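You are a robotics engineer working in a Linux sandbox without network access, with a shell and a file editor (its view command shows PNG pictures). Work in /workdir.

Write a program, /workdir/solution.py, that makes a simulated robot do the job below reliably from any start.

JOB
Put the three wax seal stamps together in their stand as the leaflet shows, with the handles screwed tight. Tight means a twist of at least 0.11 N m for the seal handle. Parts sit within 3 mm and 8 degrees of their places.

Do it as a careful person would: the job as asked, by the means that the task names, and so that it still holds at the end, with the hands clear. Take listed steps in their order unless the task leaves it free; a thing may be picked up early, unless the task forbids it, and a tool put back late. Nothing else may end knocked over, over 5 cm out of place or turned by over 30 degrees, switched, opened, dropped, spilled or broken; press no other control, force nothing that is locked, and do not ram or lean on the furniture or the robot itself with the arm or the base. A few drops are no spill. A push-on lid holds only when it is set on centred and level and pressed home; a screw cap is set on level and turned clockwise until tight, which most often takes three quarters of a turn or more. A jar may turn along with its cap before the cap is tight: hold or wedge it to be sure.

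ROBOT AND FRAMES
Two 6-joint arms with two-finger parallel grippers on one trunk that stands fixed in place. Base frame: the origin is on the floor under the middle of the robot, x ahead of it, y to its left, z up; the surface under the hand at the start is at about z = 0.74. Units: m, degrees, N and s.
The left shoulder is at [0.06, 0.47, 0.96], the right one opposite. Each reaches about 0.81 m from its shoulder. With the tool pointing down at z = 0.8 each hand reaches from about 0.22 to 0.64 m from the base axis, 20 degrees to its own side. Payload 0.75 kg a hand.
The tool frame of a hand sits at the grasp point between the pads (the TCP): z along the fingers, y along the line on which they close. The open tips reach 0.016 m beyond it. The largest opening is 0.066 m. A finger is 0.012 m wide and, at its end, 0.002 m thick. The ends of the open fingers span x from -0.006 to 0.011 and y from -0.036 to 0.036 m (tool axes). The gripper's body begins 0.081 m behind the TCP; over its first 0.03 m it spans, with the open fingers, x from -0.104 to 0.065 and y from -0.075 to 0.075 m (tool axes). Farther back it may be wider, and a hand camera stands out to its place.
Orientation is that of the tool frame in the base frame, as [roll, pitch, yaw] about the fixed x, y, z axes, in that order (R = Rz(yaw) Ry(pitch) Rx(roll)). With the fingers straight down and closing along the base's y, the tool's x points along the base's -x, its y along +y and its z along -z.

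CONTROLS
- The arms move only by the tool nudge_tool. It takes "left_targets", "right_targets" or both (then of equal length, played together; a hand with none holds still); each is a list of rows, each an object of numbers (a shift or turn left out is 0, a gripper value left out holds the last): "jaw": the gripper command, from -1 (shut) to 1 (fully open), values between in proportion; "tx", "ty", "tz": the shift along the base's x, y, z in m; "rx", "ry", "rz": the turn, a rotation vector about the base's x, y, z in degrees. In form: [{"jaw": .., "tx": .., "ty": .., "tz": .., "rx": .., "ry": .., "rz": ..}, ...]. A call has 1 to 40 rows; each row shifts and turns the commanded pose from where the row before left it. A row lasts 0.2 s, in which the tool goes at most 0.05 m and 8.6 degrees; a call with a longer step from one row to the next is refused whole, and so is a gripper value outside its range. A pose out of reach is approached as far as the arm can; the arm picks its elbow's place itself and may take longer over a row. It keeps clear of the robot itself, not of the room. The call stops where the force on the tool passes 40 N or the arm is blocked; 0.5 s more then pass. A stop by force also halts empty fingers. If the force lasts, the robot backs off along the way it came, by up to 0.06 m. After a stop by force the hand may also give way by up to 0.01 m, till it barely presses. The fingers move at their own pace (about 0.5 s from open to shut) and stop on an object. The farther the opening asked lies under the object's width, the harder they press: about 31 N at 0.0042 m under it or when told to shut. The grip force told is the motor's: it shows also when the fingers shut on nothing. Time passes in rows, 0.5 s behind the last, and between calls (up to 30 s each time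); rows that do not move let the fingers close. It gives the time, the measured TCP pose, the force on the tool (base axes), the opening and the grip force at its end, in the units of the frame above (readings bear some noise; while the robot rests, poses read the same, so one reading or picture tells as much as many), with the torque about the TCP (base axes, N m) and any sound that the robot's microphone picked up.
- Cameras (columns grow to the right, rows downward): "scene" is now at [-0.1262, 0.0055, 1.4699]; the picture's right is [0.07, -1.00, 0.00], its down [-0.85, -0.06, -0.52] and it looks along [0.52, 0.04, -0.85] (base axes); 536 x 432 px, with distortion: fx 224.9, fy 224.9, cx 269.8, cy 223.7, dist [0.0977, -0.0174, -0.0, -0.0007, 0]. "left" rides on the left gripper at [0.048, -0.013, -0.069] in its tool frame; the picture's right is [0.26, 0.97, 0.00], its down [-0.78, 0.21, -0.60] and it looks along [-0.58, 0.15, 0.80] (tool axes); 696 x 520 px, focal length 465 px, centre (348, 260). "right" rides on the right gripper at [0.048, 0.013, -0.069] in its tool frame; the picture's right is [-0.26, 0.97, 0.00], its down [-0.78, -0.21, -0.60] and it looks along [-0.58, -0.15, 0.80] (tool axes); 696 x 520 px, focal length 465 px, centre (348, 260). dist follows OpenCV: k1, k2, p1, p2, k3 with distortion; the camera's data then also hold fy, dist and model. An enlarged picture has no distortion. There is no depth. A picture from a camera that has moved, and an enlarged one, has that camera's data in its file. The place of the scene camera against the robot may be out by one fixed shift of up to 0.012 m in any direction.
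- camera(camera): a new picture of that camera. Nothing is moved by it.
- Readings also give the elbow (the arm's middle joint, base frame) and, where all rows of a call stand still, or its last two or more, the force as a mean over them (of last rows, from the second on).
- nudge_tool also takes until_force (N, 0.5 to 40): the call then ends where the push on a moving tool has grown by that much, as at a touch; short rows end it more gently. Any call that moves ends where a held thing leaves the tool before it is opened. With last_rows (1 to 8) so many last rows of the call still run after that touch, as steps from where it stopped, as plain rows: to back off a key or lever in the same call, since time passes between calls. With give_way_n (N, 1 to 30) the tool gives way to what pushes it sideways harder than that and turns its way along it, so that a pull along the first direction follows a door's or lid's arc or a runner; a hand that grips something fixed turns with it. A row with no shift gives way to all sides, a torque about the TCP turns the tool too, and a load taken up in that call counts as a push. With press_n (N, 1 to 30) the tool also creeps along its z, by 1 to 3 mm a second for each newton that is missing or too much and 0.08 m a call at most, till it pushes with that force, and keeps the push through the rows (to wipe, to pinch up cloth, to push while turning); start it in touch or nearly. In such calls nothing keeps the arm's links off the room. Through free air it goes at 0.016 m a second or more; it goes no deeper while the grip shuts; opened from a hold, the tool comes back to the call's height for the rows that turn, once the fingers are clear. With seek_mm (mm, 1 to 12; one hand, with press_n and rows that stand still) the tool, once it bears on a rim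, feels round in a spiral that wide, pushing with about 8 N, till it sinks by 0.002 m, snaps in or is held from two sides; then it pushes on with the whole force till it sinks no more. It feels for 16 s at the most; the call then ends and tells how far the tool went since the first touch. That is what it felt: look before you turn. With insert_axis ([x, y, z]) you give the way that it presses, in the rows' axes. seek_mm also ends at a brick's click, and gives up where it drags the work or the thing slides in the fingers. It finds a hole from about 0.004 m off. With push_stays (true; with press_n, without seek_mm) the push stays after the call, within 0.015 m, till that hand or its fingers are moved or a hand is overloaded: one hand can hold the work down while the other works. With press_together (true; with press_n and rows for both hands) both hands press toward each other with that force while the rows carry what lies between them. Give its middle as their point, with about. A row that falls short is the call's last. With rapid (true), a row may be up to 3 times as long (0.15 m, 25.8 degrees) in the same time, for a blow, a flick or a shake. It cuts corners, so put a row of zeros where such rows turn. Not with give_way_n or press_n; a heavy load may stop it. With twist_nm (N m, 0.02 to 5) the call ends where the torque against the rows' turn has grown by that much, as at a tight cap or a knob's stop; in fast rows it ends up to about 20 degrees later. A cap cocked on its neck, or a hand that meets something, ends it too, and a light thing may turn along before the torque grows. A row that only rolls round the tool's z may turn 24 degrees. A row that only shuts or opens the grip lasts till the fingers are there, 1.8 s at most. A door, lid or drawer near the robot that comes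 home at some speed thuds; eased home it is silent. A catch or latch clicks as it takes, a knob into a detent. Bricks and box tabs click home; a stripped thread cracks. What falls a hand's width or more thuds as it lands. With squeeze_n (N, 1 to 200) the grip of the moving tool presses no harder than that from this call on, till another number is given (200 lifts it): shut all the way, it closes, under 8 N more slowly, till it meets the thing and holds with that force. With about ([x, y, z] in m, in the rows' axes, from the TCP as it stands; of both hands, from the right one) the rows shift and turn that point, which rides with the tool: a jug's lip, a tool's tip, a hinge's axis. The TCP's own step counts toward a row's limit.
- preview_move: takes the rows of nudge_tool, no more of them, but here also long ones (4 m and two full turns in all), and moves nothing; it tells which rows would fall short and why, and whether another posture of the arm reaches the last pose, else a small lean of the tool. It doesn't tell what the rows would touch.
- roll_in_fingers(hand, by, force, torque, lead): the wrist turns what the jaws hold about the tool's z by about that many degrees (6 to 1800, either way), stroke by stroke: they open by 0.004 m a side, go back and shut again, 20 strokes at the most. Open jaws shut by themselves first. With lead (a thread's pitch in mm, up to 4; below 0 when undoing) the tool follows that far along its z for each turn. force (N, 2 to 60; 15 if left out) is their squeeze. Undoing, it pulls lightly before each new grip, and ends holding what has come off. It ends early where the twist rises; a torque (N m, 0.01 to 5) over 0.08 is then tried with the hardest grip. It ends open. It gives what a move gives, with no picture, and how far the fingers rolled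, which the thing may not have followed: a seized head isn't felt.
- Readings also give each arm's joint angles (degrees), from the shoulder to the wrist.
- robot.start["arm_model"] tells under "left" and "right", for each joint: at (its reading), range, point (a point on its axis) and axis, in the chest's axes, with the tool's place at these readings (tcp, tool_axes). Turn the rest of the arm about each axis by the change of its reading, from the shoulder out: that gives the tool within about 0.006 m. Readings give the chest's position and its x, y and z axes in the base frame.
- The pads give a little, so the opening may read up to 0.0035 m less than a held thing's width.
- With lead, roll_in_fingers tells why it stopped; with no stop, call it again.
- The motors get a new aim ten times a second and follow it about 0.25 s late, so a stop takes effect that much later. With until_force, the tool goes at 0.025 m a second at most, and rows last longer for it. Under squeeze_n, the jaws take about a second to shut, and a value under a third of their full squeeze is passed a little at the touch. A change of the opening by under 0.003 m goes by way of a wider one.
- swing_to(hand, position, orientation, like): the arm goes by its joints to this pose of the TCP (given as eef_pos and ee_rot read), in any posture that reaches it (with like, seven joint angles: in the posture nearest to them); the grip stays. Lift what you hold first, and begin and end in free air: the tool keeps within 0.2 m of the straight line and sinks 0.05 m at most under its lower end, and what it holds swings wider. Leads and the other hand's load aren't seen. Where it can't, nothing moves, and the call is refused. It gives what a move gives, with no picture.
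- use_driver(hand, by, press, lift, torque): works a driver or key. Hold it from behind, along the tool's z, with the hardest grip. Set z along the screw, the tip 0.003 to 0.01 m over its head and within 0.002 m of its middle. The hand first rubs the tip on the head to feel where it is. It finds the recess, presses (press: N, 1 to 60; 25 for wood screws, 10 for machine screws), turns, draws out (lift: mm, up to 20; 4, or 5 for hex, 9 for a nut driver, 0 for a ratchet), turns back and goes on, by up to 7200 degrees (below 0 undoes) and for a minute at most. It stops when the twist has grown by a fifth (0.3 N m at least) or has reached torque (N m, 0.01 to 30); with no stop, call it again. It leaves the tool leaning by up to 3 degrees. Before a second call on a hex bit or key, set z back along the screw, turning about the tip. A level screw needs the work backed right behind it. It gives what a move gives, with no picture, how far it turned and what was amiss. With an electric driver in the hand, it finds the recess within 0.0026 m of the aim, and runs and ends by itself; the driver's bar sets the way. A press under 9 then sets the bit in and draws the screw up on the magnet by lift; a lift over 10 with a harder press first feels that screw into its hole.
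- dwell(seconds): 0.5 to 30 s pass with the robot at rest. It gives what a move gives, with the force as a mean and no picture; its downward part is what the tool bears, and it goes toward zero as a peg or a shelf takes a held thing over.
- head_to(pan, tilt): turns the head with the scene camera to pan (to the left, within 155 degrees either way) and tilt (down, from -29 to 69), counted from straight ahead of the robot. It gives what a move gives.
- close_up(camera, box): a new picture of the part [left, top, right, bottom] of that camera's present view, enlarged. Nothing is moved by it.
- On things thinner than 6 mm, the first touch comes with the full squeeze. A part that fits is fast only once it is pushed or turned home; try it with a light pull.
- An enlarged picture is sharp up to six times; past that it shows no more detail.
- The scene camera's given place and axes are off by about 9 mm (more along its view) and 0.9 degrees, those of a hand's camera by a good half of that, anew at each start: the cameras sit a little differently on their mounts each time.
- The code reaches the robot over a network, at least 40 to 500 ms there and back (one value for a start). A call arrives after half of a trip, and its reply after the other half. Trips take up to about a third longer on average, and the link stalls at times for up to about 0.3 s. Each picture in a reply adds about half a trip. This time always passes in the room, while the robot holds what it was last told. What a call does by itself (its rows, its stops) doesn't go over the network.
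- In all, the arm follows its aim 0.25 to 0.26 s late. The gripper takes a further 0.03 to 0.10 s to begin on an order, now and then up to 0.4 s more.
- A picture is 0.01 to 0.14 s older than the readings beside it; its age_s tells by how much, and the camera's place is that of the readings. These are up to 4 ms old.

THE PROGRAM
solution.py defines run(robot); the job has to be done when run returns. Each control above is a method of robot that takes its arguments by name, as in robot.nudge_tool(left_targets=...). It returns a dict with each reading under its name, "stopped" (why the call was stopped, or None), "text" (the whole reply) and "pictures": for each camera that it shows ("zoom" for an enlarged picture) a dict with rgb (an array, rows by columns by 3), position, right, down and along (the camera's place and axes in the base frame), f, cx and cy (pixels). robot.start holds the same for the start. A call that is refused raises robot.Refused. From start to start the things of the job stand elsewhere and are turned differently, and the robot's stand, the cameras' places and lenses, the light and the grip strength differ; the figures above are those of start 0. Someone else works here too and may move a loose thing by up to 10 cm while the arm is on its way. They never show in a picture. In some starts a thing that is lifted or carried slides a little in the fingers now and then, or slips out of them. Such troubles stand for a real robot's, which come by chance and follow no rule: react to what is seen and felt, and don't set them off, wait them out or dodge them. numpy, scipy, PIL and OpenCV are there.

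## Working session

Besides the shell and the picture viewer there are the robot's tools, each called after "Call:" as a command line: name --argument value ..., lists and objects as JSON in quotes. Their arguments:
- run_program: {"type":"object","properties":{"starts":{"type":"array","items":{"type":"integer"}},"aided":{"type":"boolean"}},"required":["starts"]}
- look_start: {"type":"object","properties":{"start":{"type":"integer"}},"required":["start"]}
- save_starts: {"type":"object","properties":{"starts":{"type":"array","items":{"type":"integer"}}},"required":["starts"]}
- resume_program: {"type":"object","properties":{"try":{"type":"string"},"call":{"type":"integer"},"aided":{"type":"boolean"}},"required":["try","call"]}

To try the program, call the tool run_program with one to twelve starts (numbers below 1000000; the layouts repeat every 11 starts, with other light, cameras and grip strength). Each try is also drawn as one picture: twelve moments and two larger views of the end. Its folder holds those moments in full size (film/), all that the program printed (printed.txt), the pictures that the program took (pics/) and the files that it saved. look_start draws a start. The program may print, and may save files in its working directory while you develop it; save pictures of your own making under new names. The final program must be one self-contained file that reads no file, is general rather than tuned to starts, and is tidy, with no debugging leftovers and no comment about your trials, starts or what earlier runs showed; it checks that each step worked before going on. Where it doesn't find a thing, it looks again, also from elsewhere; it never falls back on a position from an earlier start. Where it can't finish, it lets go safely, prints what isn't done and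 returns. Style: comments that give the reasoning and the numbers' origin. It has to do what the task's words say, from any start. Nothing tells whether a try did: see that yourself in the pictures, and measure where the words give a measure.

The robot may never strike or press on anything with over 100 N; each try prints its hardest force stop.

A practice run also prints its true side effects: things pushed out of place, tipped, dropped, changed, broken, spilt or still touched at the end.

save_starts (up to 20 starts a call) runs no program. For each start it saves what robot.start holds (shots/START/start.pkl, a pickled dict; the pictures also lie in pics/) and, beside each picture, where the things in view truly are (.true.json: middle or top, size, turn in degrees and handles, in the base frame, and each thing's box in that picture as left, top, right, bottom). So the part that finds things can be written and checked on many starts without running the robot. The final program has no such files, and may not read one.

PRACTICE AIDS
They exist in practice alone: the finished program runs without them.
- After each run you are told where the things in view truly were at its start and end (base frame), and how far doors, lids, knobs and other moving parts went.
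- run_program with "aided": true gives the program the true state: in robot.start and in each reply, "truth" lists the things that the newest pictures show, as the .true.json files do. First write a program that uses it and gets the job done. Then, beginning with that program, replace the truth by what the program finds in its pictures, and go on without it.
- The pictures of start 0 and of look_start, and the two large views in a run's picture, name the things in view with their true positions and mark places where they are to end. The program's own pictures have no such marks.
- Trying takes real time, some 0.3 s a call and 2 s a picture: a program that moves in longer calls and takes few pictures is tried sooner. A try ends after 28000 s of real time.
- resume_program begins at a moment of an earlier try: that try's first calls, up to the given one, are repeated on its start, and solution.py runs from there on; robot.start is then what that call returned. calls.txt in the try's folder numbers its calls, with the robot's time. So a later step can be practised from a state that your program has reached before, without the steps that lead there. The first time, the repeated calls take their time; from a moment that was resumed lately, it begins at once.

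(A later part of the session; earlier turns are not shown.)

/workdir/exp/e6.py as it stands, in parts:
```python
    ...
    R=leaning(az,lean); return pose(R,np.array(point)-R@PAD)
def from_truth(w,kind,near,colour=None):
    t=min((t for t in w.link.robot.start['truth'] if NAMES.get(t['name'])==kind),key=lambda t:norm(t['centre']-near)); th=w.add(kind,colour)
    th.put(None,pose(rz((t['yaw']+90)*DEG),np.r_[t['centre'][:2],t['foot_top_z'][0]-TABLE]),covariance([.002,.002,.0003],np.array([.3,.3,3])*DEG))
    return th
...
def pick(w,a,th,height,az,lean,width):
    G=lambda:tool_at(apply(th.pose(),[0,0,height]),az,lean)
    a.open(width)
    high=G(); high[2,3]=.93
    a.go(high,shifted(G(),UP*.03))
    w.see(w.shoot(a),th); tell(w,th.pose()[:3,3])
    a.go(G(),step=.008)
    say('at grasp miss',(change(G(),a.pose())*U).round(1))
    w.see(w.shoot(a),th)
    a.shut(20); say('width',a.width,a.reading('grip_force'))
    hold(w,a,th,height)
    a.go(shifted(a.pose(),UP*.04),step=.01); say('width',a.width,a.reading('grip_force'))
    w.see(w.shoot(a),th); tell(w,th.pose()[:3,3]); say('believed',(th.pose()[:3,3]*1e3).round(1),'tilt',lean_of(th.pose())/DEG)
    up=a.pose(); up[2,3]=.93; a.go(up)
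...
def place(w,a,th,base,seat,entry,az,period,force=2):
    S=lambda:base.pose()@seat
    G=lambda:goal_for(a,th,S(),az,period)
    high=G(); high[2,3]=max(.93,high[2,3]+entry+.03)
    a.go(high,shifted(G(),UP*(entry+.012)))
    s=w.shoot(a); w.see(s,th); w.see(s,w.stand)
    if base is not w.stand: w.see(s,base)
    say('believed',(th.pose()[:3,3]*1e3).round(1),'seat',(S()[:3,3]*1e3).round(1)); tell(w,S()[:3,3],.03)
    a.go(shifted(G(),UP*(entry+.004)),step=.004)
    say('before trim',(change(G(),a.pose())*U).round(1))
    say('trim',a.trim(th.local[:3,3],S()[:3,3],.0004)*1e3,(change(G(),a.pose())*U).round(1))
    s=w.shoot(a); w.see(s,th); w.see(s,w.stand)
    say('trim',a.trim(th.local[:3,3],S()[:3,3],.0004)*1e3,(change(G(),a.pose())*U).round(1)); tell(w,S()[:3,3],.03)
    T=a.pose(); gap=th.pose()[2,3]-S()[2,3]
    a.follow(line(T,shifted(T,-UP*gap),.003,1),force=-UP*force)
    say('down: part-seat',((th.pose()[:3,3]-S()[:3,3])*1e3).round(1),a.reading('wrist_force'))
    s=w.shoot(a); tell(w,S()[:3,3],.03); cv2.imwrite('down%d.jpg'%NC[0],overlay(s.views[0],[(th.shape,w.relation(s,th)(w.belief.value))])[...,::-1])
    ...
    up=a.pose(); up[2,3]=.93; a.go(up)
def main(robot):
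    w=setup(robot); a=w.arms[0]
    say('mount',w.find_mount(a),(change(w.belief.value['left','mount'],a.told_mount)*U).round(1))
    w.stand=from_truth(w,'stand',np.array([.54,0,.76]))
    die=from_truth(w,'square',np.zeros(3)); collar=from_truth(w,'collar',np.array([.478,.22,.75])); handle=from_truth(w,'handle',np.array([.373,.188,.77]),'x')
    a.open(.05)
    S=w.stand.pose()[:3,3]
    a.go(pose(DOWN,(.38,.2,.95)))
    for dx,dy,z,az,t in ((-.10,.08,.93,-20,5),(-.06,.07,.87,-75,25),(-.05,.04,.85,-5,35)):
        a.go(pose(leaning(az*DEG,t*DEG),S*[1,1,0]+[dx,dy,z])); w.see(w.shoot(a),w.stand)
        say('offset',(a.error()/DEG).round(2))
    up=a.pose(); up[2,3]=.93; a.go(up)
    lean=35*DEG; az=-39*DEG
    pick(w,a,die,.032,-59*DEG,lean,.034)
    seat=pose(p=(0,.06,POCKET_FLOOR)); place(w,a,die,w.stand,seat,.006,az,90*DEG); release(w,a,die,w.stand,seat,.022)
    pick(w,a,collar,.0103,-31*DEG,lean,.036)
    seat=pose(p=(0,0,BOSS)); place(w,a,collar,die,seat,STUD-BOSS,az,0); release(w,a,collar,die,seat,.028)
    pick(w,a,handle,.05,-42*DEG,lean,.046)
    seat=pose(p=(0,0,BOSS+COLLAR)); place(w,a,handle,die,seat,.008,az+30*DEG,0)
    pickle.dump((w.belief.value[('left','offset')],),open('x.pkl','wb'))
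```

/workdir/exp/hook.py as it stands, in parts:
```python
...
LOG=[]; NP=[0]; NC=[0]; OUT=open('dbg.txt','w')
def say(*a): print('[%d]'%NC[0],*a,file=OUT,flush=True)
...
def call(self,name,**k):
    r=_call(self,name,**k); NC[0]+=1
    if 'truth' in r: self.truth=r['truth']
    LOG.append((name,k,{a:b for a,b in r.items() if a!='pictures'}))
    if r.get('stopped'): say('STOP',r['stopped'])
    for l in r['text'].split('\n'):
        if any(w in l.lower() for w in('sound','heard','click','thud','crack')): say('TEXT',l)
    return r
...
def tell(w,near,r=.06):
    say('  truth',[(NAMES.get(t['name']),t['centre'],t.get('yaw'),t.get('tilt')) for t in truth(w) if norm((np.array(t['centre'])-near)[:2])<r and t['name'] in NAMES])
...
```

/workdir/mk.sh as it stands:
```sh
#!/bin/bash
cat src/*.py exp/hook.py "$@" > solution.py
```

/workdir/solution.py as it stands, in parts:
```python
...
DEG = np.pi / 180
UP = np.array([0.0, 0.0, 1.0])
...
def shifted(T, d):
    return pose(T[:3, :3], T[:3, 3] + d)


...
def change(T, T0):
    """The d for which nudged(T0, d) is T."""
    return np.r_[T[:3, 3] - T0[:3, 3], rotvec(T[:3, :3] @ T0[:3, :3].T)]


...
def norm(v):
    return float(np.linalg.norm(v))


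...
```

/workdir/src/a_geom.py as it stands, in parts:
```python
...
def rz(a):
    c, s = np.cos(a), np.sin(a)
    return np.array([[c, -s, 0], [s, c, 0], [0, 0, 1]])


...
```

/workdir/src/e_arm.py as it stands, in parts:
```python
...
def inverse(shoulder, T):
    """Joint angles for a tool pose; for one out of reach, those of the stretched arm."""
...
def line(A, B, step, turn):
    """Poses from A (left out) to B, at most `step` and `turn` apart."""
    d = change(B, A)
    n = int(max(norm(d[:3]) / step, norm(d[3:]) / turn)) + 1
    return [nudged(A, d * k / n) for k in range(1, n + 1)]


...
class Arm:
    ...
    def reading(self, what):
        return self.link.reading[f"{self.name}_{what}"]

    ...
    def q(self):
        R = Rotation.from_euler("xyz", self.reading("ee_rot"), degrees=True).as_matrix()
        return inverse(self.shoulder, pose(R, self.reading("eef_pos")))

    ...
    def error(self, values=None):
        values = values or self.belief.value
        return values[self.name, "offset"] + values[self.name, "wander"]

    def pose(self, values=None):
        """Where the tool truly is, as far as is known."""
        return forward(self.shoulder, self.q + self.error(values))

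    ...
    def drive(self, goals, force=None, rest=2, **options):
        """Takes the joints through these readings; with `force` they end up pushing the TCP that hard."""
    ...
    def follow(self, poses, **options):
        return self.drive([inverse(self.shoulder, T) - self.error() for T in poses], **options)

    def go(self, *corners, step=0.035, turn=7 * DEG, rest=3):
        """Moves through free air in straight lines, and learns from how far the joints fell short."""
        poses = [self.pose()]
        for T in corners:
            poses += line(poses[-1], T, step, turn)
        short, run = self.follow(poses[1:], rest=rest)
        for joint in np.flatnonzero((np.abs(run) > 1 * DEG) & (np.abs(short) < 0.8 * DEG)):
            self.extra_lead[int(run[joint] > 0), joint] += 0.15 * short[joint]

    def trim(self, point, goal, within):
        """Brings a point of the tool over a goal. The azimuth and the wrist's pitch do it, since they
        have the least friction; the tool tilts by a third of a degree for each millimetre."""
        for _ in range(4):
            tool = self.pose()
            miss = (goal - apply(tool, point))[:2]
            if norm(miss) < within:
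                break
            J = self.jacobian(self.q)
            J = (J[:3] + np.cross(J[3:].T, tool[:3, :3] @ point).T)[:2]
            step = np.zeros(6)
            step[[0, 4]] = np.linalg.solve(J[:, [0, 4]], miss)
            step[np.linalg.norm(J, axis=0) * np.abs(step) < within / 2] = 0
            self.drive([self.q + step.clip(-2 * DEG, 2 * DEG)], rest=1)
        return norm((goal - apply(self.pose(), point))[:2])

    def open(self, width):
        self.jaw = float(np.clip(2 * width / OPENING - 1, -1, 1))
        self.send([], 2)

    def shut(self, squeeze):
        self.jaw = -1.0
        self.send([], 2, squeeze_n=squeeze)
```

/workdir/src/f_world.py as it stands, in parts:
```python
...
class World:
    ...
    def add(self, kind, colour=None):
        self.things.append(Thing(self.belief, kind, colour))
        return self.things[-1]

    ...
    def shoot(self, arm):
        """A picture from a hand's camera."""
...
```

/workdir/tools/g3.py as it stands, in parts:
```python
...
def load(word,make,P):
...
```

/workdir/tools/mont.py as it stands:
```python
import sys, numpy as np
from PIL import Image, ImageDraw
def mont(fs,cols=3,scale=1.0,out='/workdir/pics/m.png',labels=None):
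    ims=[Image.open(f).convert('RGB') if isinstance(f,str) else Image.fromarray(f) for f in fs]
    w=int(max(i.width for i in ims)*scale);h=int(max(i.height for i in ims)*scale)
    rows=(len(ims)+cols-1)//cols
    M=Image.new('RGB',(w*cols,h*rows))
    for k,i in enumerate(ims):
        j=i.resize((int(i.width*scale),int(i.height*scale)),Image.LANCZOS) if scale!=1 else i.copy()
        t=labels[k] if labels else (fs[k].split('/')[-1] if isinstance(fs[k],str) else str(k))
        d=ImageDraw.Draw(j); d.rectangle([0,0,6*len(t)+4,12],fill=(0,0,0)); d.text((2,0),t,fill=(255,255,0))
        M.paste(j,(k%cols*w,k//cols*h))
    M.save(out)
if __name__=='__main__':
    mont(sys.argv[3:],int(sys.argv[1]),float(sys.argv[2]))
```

```bash
cd /workdir; cat runs/012_start1/dbg.txt | cut -c1-220
```

```text
[6] mount True [-9.2 -0.8  8.8 -0.3 -0.1  0.1]
[10] fit#1 stand sup 0.64 n 276 surprise 1.8 d [ -6.5 -19.4   4.4  -2.4  -0.1  -1.8] 0.2s
[10] offset [ 0.56  0.32 -0.35  1.69  1.69 -0.49]
[12] fit#2 stand sup 0.59 n 709 surprise 5.8 d [ 3.1  4.   3.4 -0.5 -1.  -0.1] 0.2s
[12] offset [-0.05  1.07 -1.49  2.29  2.63 -2.39]
[14] fit#3 stand sup 0.69 n 426 surprise 1.2 d [ 1.1  0.4  1.   0.1 -0.2  0.1] 0.2s
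[14] offset [-0.08  1.09 -1.38  2.2   2.47 -2.42]
[18] fit#4 square die sup 0.58 n 103 surprise 1.0 d [-1.9 -0.6 -0.7  0.1 -0.  -0.7] 0.1s
[18]   truth [('square', [0.374, -0.067, 0.761], -110.0, 0)]
[19] at grasp miss [ 0.3 -1.   1.2 -0.3  0.   0.2]
[20] fit#5 square die sup 0.54 n 356 surprise 1.7 d [ 0.7 -0.6 -0.7  0.3  0.1 -0.1] 0.2s
[21] width 0.0064 19.5
[22] width 0.0067 20.0
[23] fit#6 square die sup 0.56 n 265 surprise 0.9 d [ 0.4 -0.1 -0.5  0.8  0.3  1.1] 0.2s
[23]   truth [('square', [0.371, -0.068, 0.798], -109.0, 1)]
[23] believed [370.9 -68.4 776.4] tilt 1.4791548660857339
[26] fit#7 square die sup 0.51 n 264 surprise 0.1 d [-0.   0.  -0.   0.   0.2  0.1] 0.0s
[26] fit#8 stand sup 0.61 n 398 surprise 2.4 d [ 0.3  0.5  0.7  0.  -0.1 -0.1] 0.2s
[26] believed [538.   83.6 779.1] seat [539.2  82.2 764.5]
[26]   truth [('square', [0.537, 0.082, 0.802], -90.0, 1)]
[27] before trim [ 0.7 -0.7 -8.3 -0.1 -0.2 -0. ]
[28] trim 0.24025313343615234 [ 0.2  0.  -8.6  0.1 -0.1  0.1]
[29] fit#9 square die sup 0.51 n 262 surprise 0.1 d [ 0.  -0.  -0.   0.1  0.1  0.1] 0.0s
[29] fit#10 stand sup 0.54 n 335 surprise 0.7 d [-0.1  0.1  0.1  0.  -0.  -0. ] 0.2s
[29] trim 0.2338510454684295 [-0.   0.2 -8.5  0.  -0.1 -0. ]
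[29]   truth [('square', [0.538, 0.08, 0.796], -90.0, 2)]
[30] down: part-seat [ 0.2  0.6 -1.9] [-5.5, 3.1, 5.7]
[31]   truth [('square', [0.538, 0.081, 0.786], -90.0, 2)]
[35] fit#11 stand sup 0.62 n 327 surprise 0.3 d [ 0.2 -0.2  0.4 -0.  -0.1 -0. ] 0.3s
[35] fit#12 square die sup 0.56 n 150 surprise 3.7 d [-0.6  0.7 -0.7 -0.1 -0.1  0.6] 0.1s
[35]   truth [('square', [0.539, 0.081, 0.786], -90.0, 0)]
[35] rel [-0.5  0.7 -0.7 -0.1 -0.1  0.4]
[39] fit#13 collar sup 0.00 n 0 surprise 0.0 d [0. 0. 0. 0. 0. 0.] 0.0s
[39]   truth [('collar', [0.478, 0.22, 0.755], 77.0, 0)]
[40] at grasp miss [ 9.1 -5.8  2.8 -2.2 -3.7  0. ]
[41] fit#14 collar sup 0.59 n 174 surprise 0.9 d [-1.3  1.6 -0.5 -0.  -0.  -0. ] 0.2s
[42] width 0.0154 19.9
[43] STOP stopped in row 9 (left hand): the held thing left the tool; the commanded pose is now the measured one
[43] Traceback (most recent call last):
  File "solution.py", line 938, in run
    try: main(robot)
         ~~~~^^^^^^^
  File "solution.py", line 1013, in main
    pick(w,a,collar,.0103,-31*DEG,lean,.036)
    ~~~~^^^^^^^^^^^^^^^^^^^^^^^^^^^^^^^^^^^^
  File "solution.py", line 968, in pick
    a.go(shifted(a.pose(),UP*.04),step=.01); say('width',a.width,a.reading('grip_force'))
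    ~~~~^^^^^^^^^^^^^^^^^^^^^^^^^^^^^^^^^^^
  File "solution.py", line 723, in go
    short, run = self.follow(poses[1:], rest=rest)
                 ~~~~~~~~~~~^^^^^^^^^^^^^^^^^^^^^^
  File "solution.py", line 716, in follow
    return self.drive([inverse(self.shoulder, T) - self.error() for T in poses], **options)
           ~~~~~~~~~~^^^^^^^^^^^^^^^^^^^^^^^^^^^^^^^^^^^^^^^^^^^^^^^^^^^^^^^^^^^^^^^^^^^^^^
  File "solution.py", line 712, in drive
    self.send([forward(self.shoulder, a) for a in aims], rest, **options)
    ~~~~~~~~~^^^^^^^^^^^^^^^^^^^^^^^^^^^^^^^^^^^^^^^^^^^^^^^^^^^^^^^^^^^^
  File "solution.py", line 692, in send
    raise Halted(reply["stopped"])
<run_path>.Halted: stopped in row 9 (left hand): the held thing left the tool; the commanded pose is now the measured one
```

```bash
cd /workdir; python3 tools/mont.py 3 0.62 runs/012_start1/fit00{4,5,7}.jpg runs/012_start1/fit01{2,3,4}.jpg; ls runs/012_start1/film | tr '\n' ' '
```

```text
00_0s.png 01_5s.png 02_12s.png 03_18s.png 04_26s.png 05_31s.png 06_45s.png 07_53s.png 08_58s.png 09_66s.png 10_71s.png 11_74s.png 
```

View /workdir/pics/m.png

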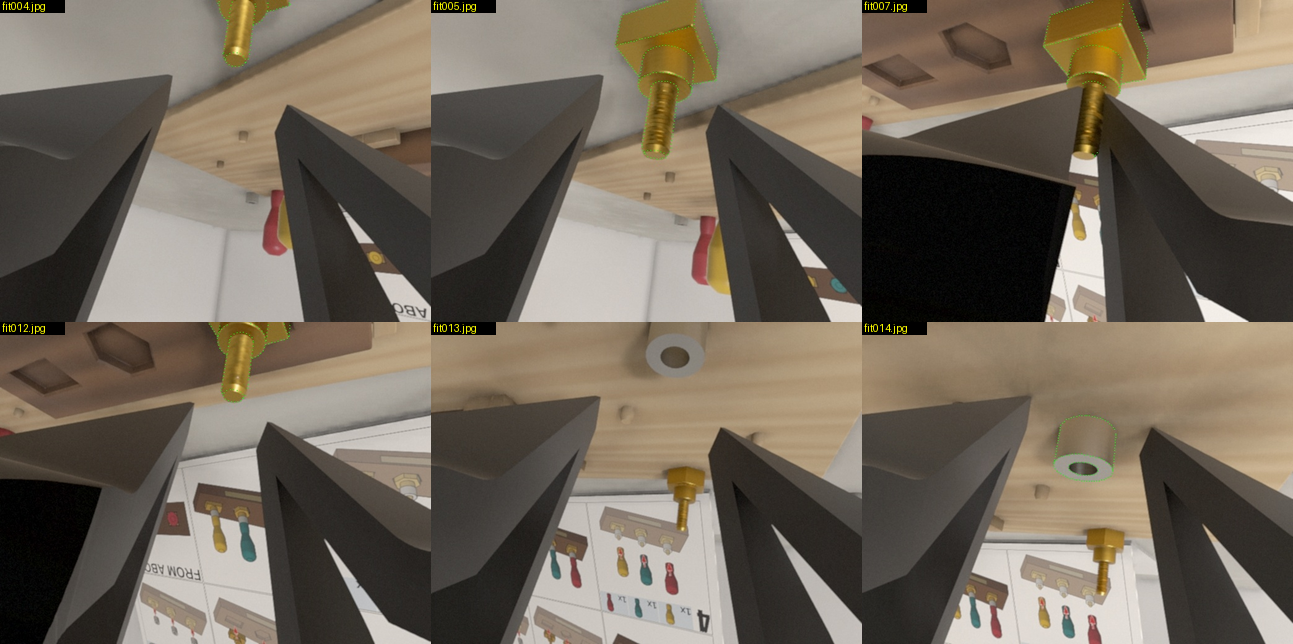

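View /workdir/runs/012_start1/film.png

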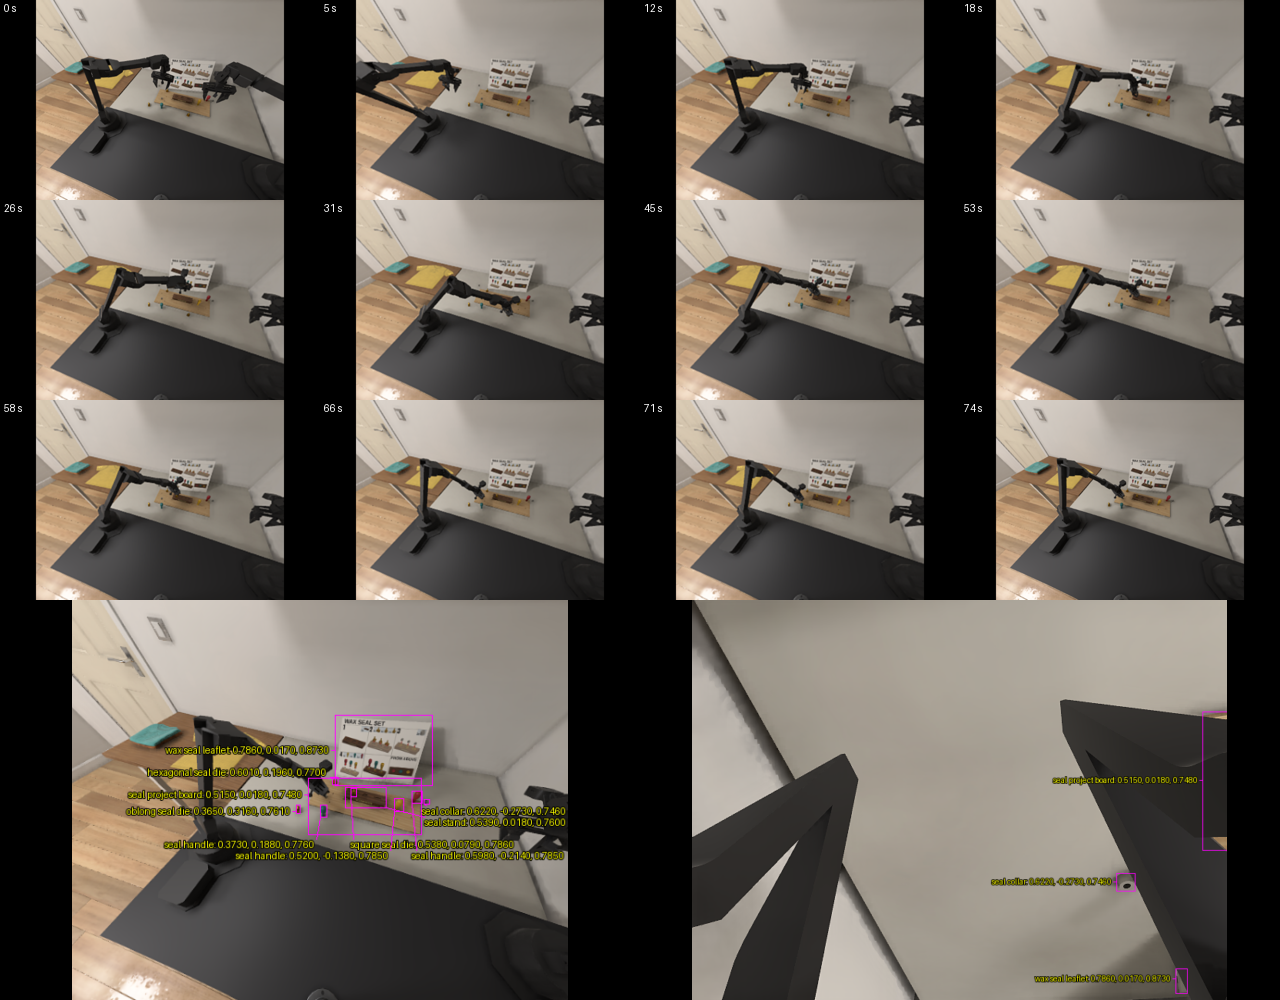

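```bash
cd /workdir; python3 -c "
import pickle
L=pickle.load(open('runs/012_start1/log.pkl','rb'))
for n,k,r in L[36:41]:
    if 'left_joint angles' in r: print(n,r['left_joint angles'])"
python3 - <<'E'
s=open('src/e_arm.py').read()
a=s.index('    def go(self'); b=s.index('    def trim(')
s=s[:a]+'''    def go(self, route, rest=3):
        """Follows true joint angles through free air, and learns from how far the joints fell short."""
        short, run = self.drive([q - self.error() for q in route], rest=rest)
        for joint in np.flatnonzero((np.abs(run) > 1 * DEG) & (np.abs(short) < 0.8 * DEG)):
            self.extra_lead[int(run[joint] > 0), joint] += 0.15 * short[joint]

    def straight(self, A, B, step=0.03, turn=6 * DEG):
        return [inverse(self.shoulder, T) for T in line(A, B, step, turn)]

    def across(self, A, B):
        """A way by the joints, which keeps the wrist bent if it is bent at both ends."""
        a, b = inverse(self.shoulder, A), inverse(self.shoulder, B)
        d = change(B, A)
        n = int(max(norm(d[:3]) / 0.035, norm(d[3:]) / (7 * DEG), np.abs(b - a).max() / (9 * DEG))) + 1
        return [a + (b - a) * k / n for k in range(1, n + 1)]

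'''+s[b:]
open('src/e_arm.py','w').write(s)
s=open('exp/e6.py').read()
s=s.replace("def from_truth","""def go(a,*Ts,step=.03,far=False):
    P=a.pose(); r=[]
    for i,T in enumerate(Ts):
        r+=a.across(P,T) if far and i==0 else a.straight(P,T,step); P=T
    say('minq4',min(q[4] for q in r)/DEG) if min(q[4] for q in r)<12*DEG else 0
    a.go(r)
def back(T,d): return shifted(T,-d*T[:3,2])
def from_truth""")
s=s.replace("a.go(high,shifted(G(),UP*.03))","go(a,high,back(G(),.04),far=True)").replace("high=G(); high[2,3]=.93","high=back(G(),.04); high[2,3]=.93")
s=s.replace("a.go(high,shifted(G(),UP*(entry+.012)))","go(a,high,shifted(G(),UP*(entry+.012)),far=True)")
import re
s=re.sub(r"a\.go\((?!r\))","go(a,",s)
s=s.replace("lean=35*DEG; az=-39*DEG","lean=27*DEG; az=-39*DEG").replace("-31*DEG,lean","10*DEG,lean").replace("-42*DEG,lean","-90*DEG,lean")
open('exp/e6.py','w').write(s)
E
./mk.sh exp/e6.py; grep -n "go(" exp/e6.py | cut -c1-120 | head -8
```

```text
nudge_tool [38.5, 29.9, 0.0, 78.3, 4.0, 33.7, -5.1]
nudge_tool [30.8, 25.5, 0.0, 117.6, 5.3, -0.3, -5.9]
nudge_tool [30.8, 29.6, 0.0, 117.0, 5.0, 0.5, -5.6]
4:def go(a,*Ts,step=.03,far=False):
9:    a.go(r)
28:    go(a,high,back(G(),.04),far=True)
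30:    go(a,G(),step=.008)
35:    go(a,shifted(a.pose(),UP*.04),step=.01); say('width',a.width,a.reading('grip_force'))
37:    up=a.pose(); up[2,3]=.93; go(a,up)
46:    go(a,high,shifted(G(),UP*(entry+.012)),far=True)
50:    go(a,shifted(G(),UP*(entry+.004)),step=.004)
```

Call:
run_program --starts '[1]' --aided true

```text
start 1: the program ran to its end; ended at 153 s after 89 calls; force stops 0; side effects: ws handle1 is still touched; picture: runs/013_start1/film.png
truly, at the start (base frame, m): square seal die middle [0.374, -0.067, 0.761], turned -110.0 degrees; seal collar middle [0.667, 0.317, 0.746], turned -123.0 degrees; hexagonal seal die middle [0.602, 0.198, 0.77], turned 109.0 degrees; seal collar middle [0.478, 0.22, 0.755], turned 77.0 degrees; oblong seal die middle [0.365, 0.316, 0.761], turned 23.0 degrees; seal collar middle [0.622, -0.273, 0.746], turned 40.0 degrees; seal handle middle [0.598, -0.212, 0.785], turned -34.0 degrees; seal handle middle [0.373, 0.188, 0.776], turned -17.0 degrees; seal handle middle [0.52, -0.136, 0.785], turned 78.0 degrees; seal stand middle [0.54, 0.02, 0.76], turned -90.0 degrees; seal project board middle [0.515, 0.02, 0.748], turned -90.0 degrees
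truly, at the end (base frame, m): square seal die middle [0.54, 0.08, 0.786], turned -89.0 degrees; hexagonal seal die middle [0.602, 0.198, 0.77], turned 109.0 degrees; oblong seal die middle [0.365, 0.316, 0.761], turned 23.0 degrees; seal collar middle [0.622, -0.273, 0.746], turned 40.0 degrees; seal handle middle [0.598, -0.212, 0.785], turned -34.0 degrees; seal handle middle [0.54, 0.08, 0.84], turned 67.0 degrees; seal handle middle [0.52, -0.136, 0.785], turned 78.0 degrees; seal stand middle [0.54, 0.02, 0.76], turned -90.0 degrees; seal project board middle [0.515, 0.02, 0.748], turned -90.0 degrees; wax seal leaflet middle [0.786, 0.017, 0.873], turned -80.0 degrees
```

```bash
cd /workdir; tail -n +8 runs/013_start1/dbg.txt | cut -c1-220
```

```text
[18] fit#4 square die sup 0.53 n 227 surprise 2.5 d [-1.7 -1.3 -1.4  0.1  0.1 -1.3] 0.4s
[18]   truth [('square', [0.374, -0.067, 0.761], -110.0, 0)]
[19] at grasp miss [-0.3  0.4  0.3 -0.  -0.  -0.1]
[20] fit#5 square die sup 0.52 n 349 surprise 1.7 d [ 0.   0.6 -0.9  0.3 -0.   0.4] 0.3s
[21] width 0.0064 20.3
[22] width 0.0064 20.3
[23] fit#6 square die sup 0.56 n 277 surprise 1.2 d [ 0.4  0.  -0.5  0.8  0.5  0.8] 0.2s
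[23]   truth [('square', [0.372, -0.068, 0.799], -109.0, 1)]
[23] believed [371.8 -67.5 777. ] tilt 1.3301400092732194
[26] fit#7 square die sup 0.50 n 276 surprise 0.3 d [-0.1  0.   0.1  0.   0.1  0. ] 0.1s
[26] fit#8 stand sup 0.54 n 332 surprise 1.9 d [-0.3  0.7  0.2  0.1  0.  -0.1] 0.5s
[26] believed [538.   83.3 779.4] seat [538.9  82.6 764.6]
[26]   truth [('square', [0.537, 0.081, 0.802], -90.0, 1)]
[27] before trim [ 1.2 -1.9 -5.7 -0.2 -0.2  0.2]
[31] trim 1.0428010930396305 [ 0.8 -0.7 -5.2 -0.1  0.1  0.1]
[32] fit#9 square die sup 0.49 n 277 surprise 0.2 d [-0.1  0.   0.   0.   0.1  0. ] 0.0s
[32] fit#10 stand sup 0.55 n 338 surprise 1.0 d [-0.   0.1  0.2  0.  -0.  -0. ] 0.3s
[36] trim 0.49231682280021755 [ 0.6  0.1 -4.8 -0.1  0.1  0. ]
[36]   truth [('square', [0.538, 0.08, 0.793], -89.0, 1)]
[37] down: part-seat [-0.1  1.1 -1.4] [-0.8, 3.7, 5.6]
[38]   truth [('square', [0.538, 0.081, 0.787], -90.0, 3)]
[42] fit#11 stand sup 0.57 n 287 surprise 0.5 d [ 0.2 -0.1  0.3 -0.1 -0.   0. ] 0.3s
[42] fit#12 square die sup 0.52 n 140 surprise 4.2 d [-0.6  0.7 -0.7 -0.1 -0.1  1.1] 0.1s
[42]   truth [('square', [0.539, 0.081, 0.786], -90.0, 0)]
[42] rel [-0.6  0.7 -0.7 -0.1 -0.1  1. ]
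[46] fit#13 collar sup 0.02 n 139 surprise 0.2 d [-1.   0.2 -0.2 -0.   0.  -0. ] 0.2s
[46]   truth []
[47] at grasp miss [-0.8  0.7 -0.6  0.1  0.2 -0.2]
[48] fit#14 collar sup 0.02 n 190 surprise 0.8 d [0.1 2.1 0.1 0.  0.  0. ] 0.2s
[49] width 0.0 15.7
[50] width 0.0 16.0
[51] fit#15 collar sup 0.03 n 65 surprise 0.3 d [-0.3 -0.1 -0.5  0.1 -0.7  0. ] 0.1s
[51]   truth []
[51] believed [479.1 219.2 788.5] tilt 0.3734252756131506
[54] fit#16 collar sup 0.17 n 51 surprise 0.2 d [ 0.4 -0.3  0.6 -0.  -0.  -0. ] 0.2s
[54] fit#17 stand sup 0.58 n 357 surprise 0.6 d [-0.   0.3  0.  -0.   0.   0. ] 0.2s
[54] fit#18 square die sup 0.51 n 126 surprise 0.1 d [-0.1  0.   0.  -0.   0.   0.1] 0.0s
[54] believed [538.   84.1 817.2] seat [538.   83.5 784.9]
[54]   truth [('square', [0.539, 0.081, 0.786], -90.0, 0)]
[55] before trim [ -0.1  -1.2 -23.9  -0.1  -0.2  -0. ]
[58] trim 0.38365801880678624 [  0.2   0.4 -22.5  -0.2   0.3  -0.1]
[59] fit#19 collar sup 0.01 n 55 surprise 0.0 d [ 0.1 -0.1  0.2  0.2  0.2 -0. ] 0.2s
[59] fit#20 stand sup 0.60 n 362 surprise 0.3 d [-0.   0.   0.2  0.   0.   0. ] 0.2s
[59] trim 0.3432803087203154 [  0.2   0.4 -22.3  -0.2   0.3  -0.1]
[59]   truth [('square', [0.539, 0.081, 0.786], -90.0, 0)]
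[60] down: part-seat [ 4.3 -4.4 17.3] [1.6, -0.6, 19.5]
[61]   truth [('square', [0.541, 0.079, 0.786], -90.0, 1)]
[65] fit#21 stand sup 0.60 n 298 surprise 1.0 d [ 0.7 -0.   0.4  0.  -0.1 -0. ] 0.3s
[65] fit#22 collar sup 0.01 n 24 surprise 0.0 d [0. 0. 0. 0. 0. 0.] 0.1s
[65]   truth [('square', [0.541, 0.079, 0.786], -90.0, 0)]
[65] rel [  0.    0.    0.    0.    0.  116.9]
[69] fit#23 x handle sup 0.63 n 115 surprise 0.7 d [-1.7  1.1  0.3  0.   0.1  0.1] 0.2s
[69]   truth [('handle', [0.373, 0.188, 0.776], -17.0, 0)]
[70] at grasp miss [-2.1  0.6 -0.4  0.4  0.3  0.2]
[71] fit#24 x handle sup 0.56 n 196 surprise 2.1 d [-0.4  1.   0.   0.1 -0.1 -0. ] 0.2s
[72] width 0.0266 19.7
[73] width 0.0266 20.0
[74] fit#25 x handle sup 0.62 n 185 surprise 3.6 d [-1.7  0.5  0.3 -0.2  1.8 -0.1] 0.2s
[74]   truth [('handle', [0.376, 0.188, 0.815], -16.0, 1)]
[74] believed [375.4 189.8 780.3] tilt 0.9660950425027724
[77] fit#26 x handle sup 0.54 n 185 surprise 0.3 d [ 0.   0.1  0.   0.1 -0.1  0.2] 0.0s
[77] fit#27 stand sup 0.64 n 16 surprise 0.2 d [ 0.3  0.2  0.1  0.  -0.  -0. ] 0.3s
[77] fit#28 square die sup 0.00 n 0 surprise 0.0 d [0. 0. 0. 0. 0. 0.] 0.0s
[77] believed [537.9  82.8 818.7] seat [538.5  83.1 798.9]
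[77]   truth [('square', [0.541, 0.079, 0.786], -90.0, 0), ('handle', [0.539, 0.08, 0.853], 66.0, 0)]
[78] before trim [  1.3  -0.2 -11.3  -0.   -0.2   0.1]
[82] trim 0.694965724405286 [ 0.4 -0.4 -9.7 -0.  -0.2 -0. ]
[83] fit#29 x handle sup 0.53 n 184 surprise 0.1 d [-0.  0.  0.  0. -0.  0.] 0.0s
[83] fit#30 stand sup 0.72 n 36 surprise 0.6 d [ 0.5  0.3  0.4  0.  -0.1  0. ] 0.3s
[87] trim 0.7108620689670312 [ 0.4 -0.3 -8.9  0.1 -0.2  0.1]
[87]   truth [('square', [0.541, 0.08, 0.786], -90.0, 0), ('handle', [0.54, 0.08, 0.843], 66.0, 0)]
[88] down: part-seat [ 1.1 -1.   5.1] [-7.6, 6.9, 9.2]
[89]   truth [('square', [0.54, 0.08, 0.786], -89.0, 0), ('handle', [0.54, 0.08, 0.84], 67.0, 1)]
```

```bash
cd /workdir; python3 tools/mont.py 3 0.62 runs/013_start1/fit0{13,23,24,26,29}.jpg runs/013_start1/down89.jpg; ls -l --time-style=full-iso runs/013_start1/*.jpg runs/013_start1/film.png runs/013_start1/log.pkl | awk '{print substr($7,4,7), $9}' | sed 's/runs.013_start1.//' | sort | tr '\n' ';'; sed -n '10p;23p;42p;60p;89p' runs/013_start1/calls.txt
```

```text
00:00.0 film.png;33:20.7 fit001.jpg;33:26.7 fit002.jpg;33:32.7 fit003.jpg;33:43.2 fit004.jpg;33:47.6 fit005.jpg;33:55.1 fit006.jpg;34:05.4 fit007.jpg;34:05.8 fit008.jpg;34:18.8 fit009.jpg;34:19.1 fit010.jpg;34:33.3 down38.jpg;34:42.2 fit011.jpg;34:42.3 fit012.jpg;34:53.5 fit013.jpg;34:58.0 fit014.jpg;35:03.8 fit015.jpg;35:11.5 fit016.jpg;35:11.7 fit017.jpg;35:11.8 fit018.jpg;35:19.2 fit019.jpg;35:19.4 fit020.jpg;35:26.1 down61.jpg;35:33.5 fit021.jpg;35:33.6 fit022.jpg;35:43.5 fit023.jpg;35:47.4 fit024.jpg;35:55.0 fit025.jpg;36:06.3 fit026.jpg;36:06.6 fit027.jpg;36:06.6 fit028.jpg;36:20.3 fit029.jpg;36:20.6 fit030.jpg;36:37.0 down89.jpg;36:37.0 log.pkl;10 14.8 s camera
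23 40.5 s camera
42 70.6 s camera
60 105.6 s nudge_tool
89 153.1 s camera
```

View /workdir/pics/m.png

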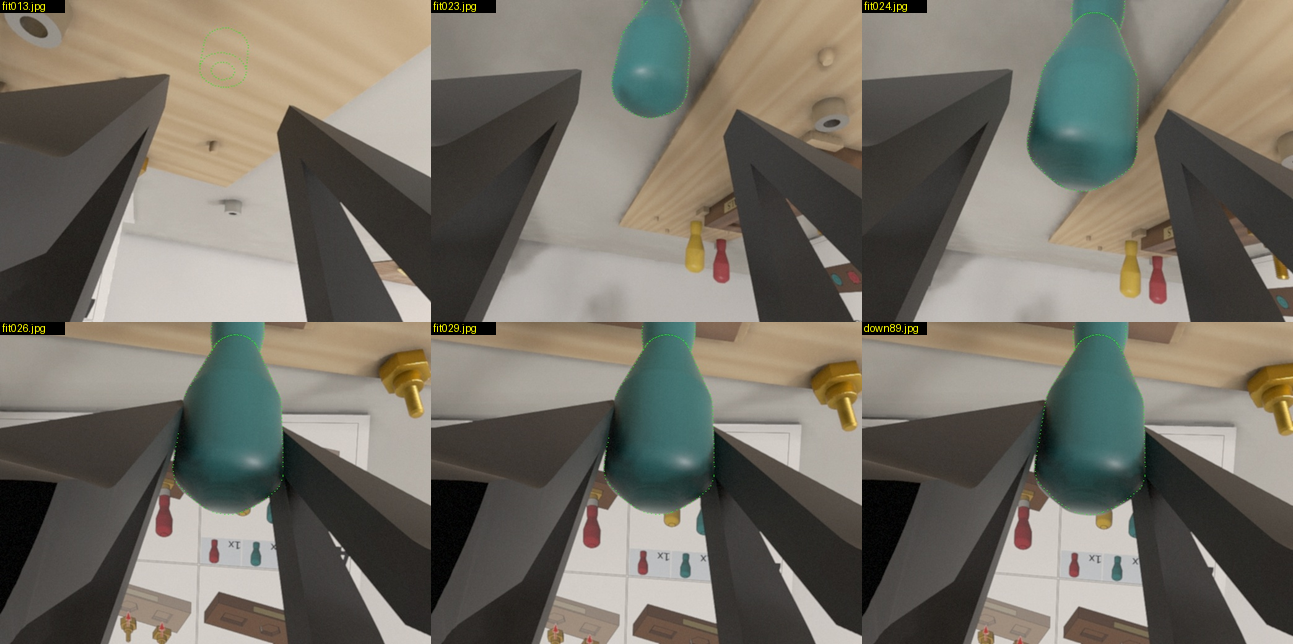

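```bash
cd /workdir
ls runs/013_start1/pics | head -8 | tr '\n' ' '; ls runs/013_start1/pics | wc -l; head -c 500 runs/013_start1/pics/$(ls runs/013_start1/pics | grep 'left.json' | tail -1); df -h /workdir | tail -1
```

```text
000_left.json 000_left.png 000_right.json 000_right.png 000_scene.json 000_scene.png 005_left.json 005_left.png 56
{"position": [0.4598, 0.0779, 0.9068], "right": [-0.0449, 0.9897, -0.1359], "down": [0.4399, 0.1417, 0.8868], "along": [0.8969, -0.02, -0.4417], "f": 465.1, "cx": 348.0, "cy": 260.0, "age_s": 0.123}/dev/vda        252G  1.9G   80G   3% /
```

```bash
cd /workdir; cat >> exp/hook.py <<'E'
def dump(w,extra=None):
    idx={id(t):i for i,t in enumerate(w.things)}
    def enc(x):
        if isinstance(x,Thing): return ('#T',idx[id(x)])
        if isinstance(x,Arm): return ('#A',w.arms.index(x))
        if isinstance(x,list): return [enc(y) for y in x]
        if isinstance(x,dict): return {enc(a):enc(b) for a,b in x.items()}
        return x
    skip=('link','belief','shape','things','arms','world')
    return dict(kinds=[t.kind for t in w.things],value=enc(w.belief.value),rows=enc(w.belief.rows),P=w.belief.P.copy(),
        objs=[{a:enc(b) for a,b in vars(o).items() if a not in skip and not callable(b)} for o in [w]+w.arms+w.things],
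        start={a:b for a,b in w.link.robot.start.items()},calls=NC[0],extra=enc(extra))
def checkpoint(w,extra=None):
    pickle.dump(dump(w,extra),open('state%03d.pkl'%NC[0],'wb')); say('checkpoint')
def restore(robot,path,cls=None):
    d=pickle.load(open('/workdir/runs/'+path,'rb'))
    class R:
        start=d['start']
        def __getattr__(s,n): return getattr(robot,n)
    w=(cls or World)(R()); w.link.reading=robot.start; NC[0]=d['calls']
    w.things=[]
    for k in d['kinds']: w.add(k)
    def dec(x):
        if isinstance(x,tuple) and len(x)==2 and x[0] in('#T','#A'): return (w.things if x[0]=='#T' else w.arms)[x[1]]
        if isinstance(x,list): return [dec(y) for y in x]
        if isinstance(x,dict): return {dec(a):dec(b) for a,b in x.items()}
        return x
    w.belief.value,w.belief.rows,w.belief.P=dec(d['value']),dec(d['rows']),d['P']
    for o,v in zip([w]+w.arms+w.things,d['objs']): vars(o).update(dec(v))
    return w,dec(d['extra'])
E
python3 - <<'E'
s=open('/workdir/exp/hook.py').read()
s=s.replace("LOG.append((name,k,{a:b for a,b in r.items() if a!='pictures'}))","LOG.append((name,k,r,time.time()))")
s=s.replace("    try: main(robot)","    LOG.append(('start',{},robot.start,time.time()))\n    try: main(robot)")
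open('/workdir/exp/hook.py','w').write(s)
s=open('/workdir/exp/e6.py').read()
open('/workdir/exp/lib6.py','w').write(s[:s.index('def main')]+'''
def about(T,c,a): return pose(p=c)@pose(rz(a))@pose(p=-c)@T
def strokes(w,a,die,handle,n,sweep,squeeze,press,sub=1):
    for i in range(n):
        c=die.pose()[:3,3]; T=a.pose()
        for j in range(sub):
            m=int(sweep/sub/(6*DEG))+1
            a.follow([about(T,c,-sweep*(j+k/m)/sub) for k in range(1,m+1)],force=-UP*press if press else None,rest=0)
            say('stroke',i,'tq',a.reading('torque'),'F',a.reading('wrist_force'),'miss',(change(about(T,c,-sweep*(j+1)/sub),a.pose())*U).round(1)); tell(w,c,.03)
        a.drive([a.q],rest=0); a.open(.036)
        a.follow([about(T,c,-sweep*k/12) for k in range(11,-1,-1)],rest=0)
        if i%2==0:
            s=w.shoot(a); cv2.imwrite('stroke%d.jpg'%NC[0],s.views[0].rgb[...,::-1])
        tell(w,c,.03)
        a.shut(squeeze); say('width',a.width,a.reading('grip_force'))
        checkpoint(w,[die,handle])
''')
m=s[s.index('def main'):]
m=m.replace("np.array([.478,.22,.75])","np.array([.667,.317,.75])").replace("10*DEG,lean","-15*DEG,lean").replace("az+30*DEG","az+40*DEG")
m=m.replace("    pickle.dump((w.belief.value[('left','offset')],),open('x.pkl','wb'))\n","    checkpoint(w,[die,handle]); strokes(w,a,die,handle,6,80*DEG,8,2)\n")
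m=m.replace("    pick(w,a,collar","    checkpoint(w,[die,collar,handle])\n    pick(w,a,collar").replace("    pick(w,a,handle","    checkpoint(w,[die,collar,handle])\n    pick(w,a,handle")
open('/workdir/exp/e6.py','w').write(m)
E
./mk.sh exp/lib6.py exp/e6.py; python3 -c "import solution"
```

```text
(no output)
```

Call:
run_program --starts '[1]' --aided true

```text
start 1: the program ran to its end; ended at 224 s after 117 calls; force stops 0; side effects: ws handle1 is still touched; picture: runs/014_start1/film.png
truly, at the start (base frame, m): square seal die middle [0.374, -0.067, 0.761], turned -110.0 degrees; seal collar middle [0.667, 0.317, 0.746], turned -123.0 degrees; hexagonal seal die middle [0.602, 0.198, 0.77], turned 109.0 degrees; seal collar middle [0.478, 0.22, 0.755], turned 77.0 degrees; oblong seal die middle [0.365, 0.316, 0.761], turned 23.0 degrees; seal collar middle [0.622, -0.273, 0.746], turned 40.0 degrees; seal handle middle [0.598, -0.212, 0.785], turned -34.0 degrees; seal handle middle [0.373, 0.188, 0.776], turned -17.0 degrees; seal handle middle [0.52, -0.136, 0.785], turned 78.0 degrees; seal stand middle [0.54, 0.02, 0.76], turned -90.0 degrees; seal project board middle [0.515, 0.02, 0.748], turned -90.0 degrees
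truly, at the end (base frame, m): square seal die middle [0.539, 0.079, 0.786], turned -92.0 degrees; hexagonal seal die middle [0.602, 0.198, 0.77], turned 109.0 degrees; oblong seal die middle [0.365, 0.316, 0.761], turned 23.0 degrees; seal collar middle [0.622, -0.273, 0.746], turned 40.0 degrees; seal handle middle [0.598, -0.212, 0.785], turned -34.0 degrees; seal handle middle [0.539, 0.077, 0.839], turned -35.0 degrees; seal handle middle [0.52, -0.136, 0.785], turned 78.0 degrees; seal stand middle [0.539, 0.02, 0.76], turned -90.0 degrees; seal project board middle [0.515, 0.02, 0.748], turned -90.0 degrees; wax seal leaflet middle [0.786, 0.017, 0.873], turned -80.0 degrees
```

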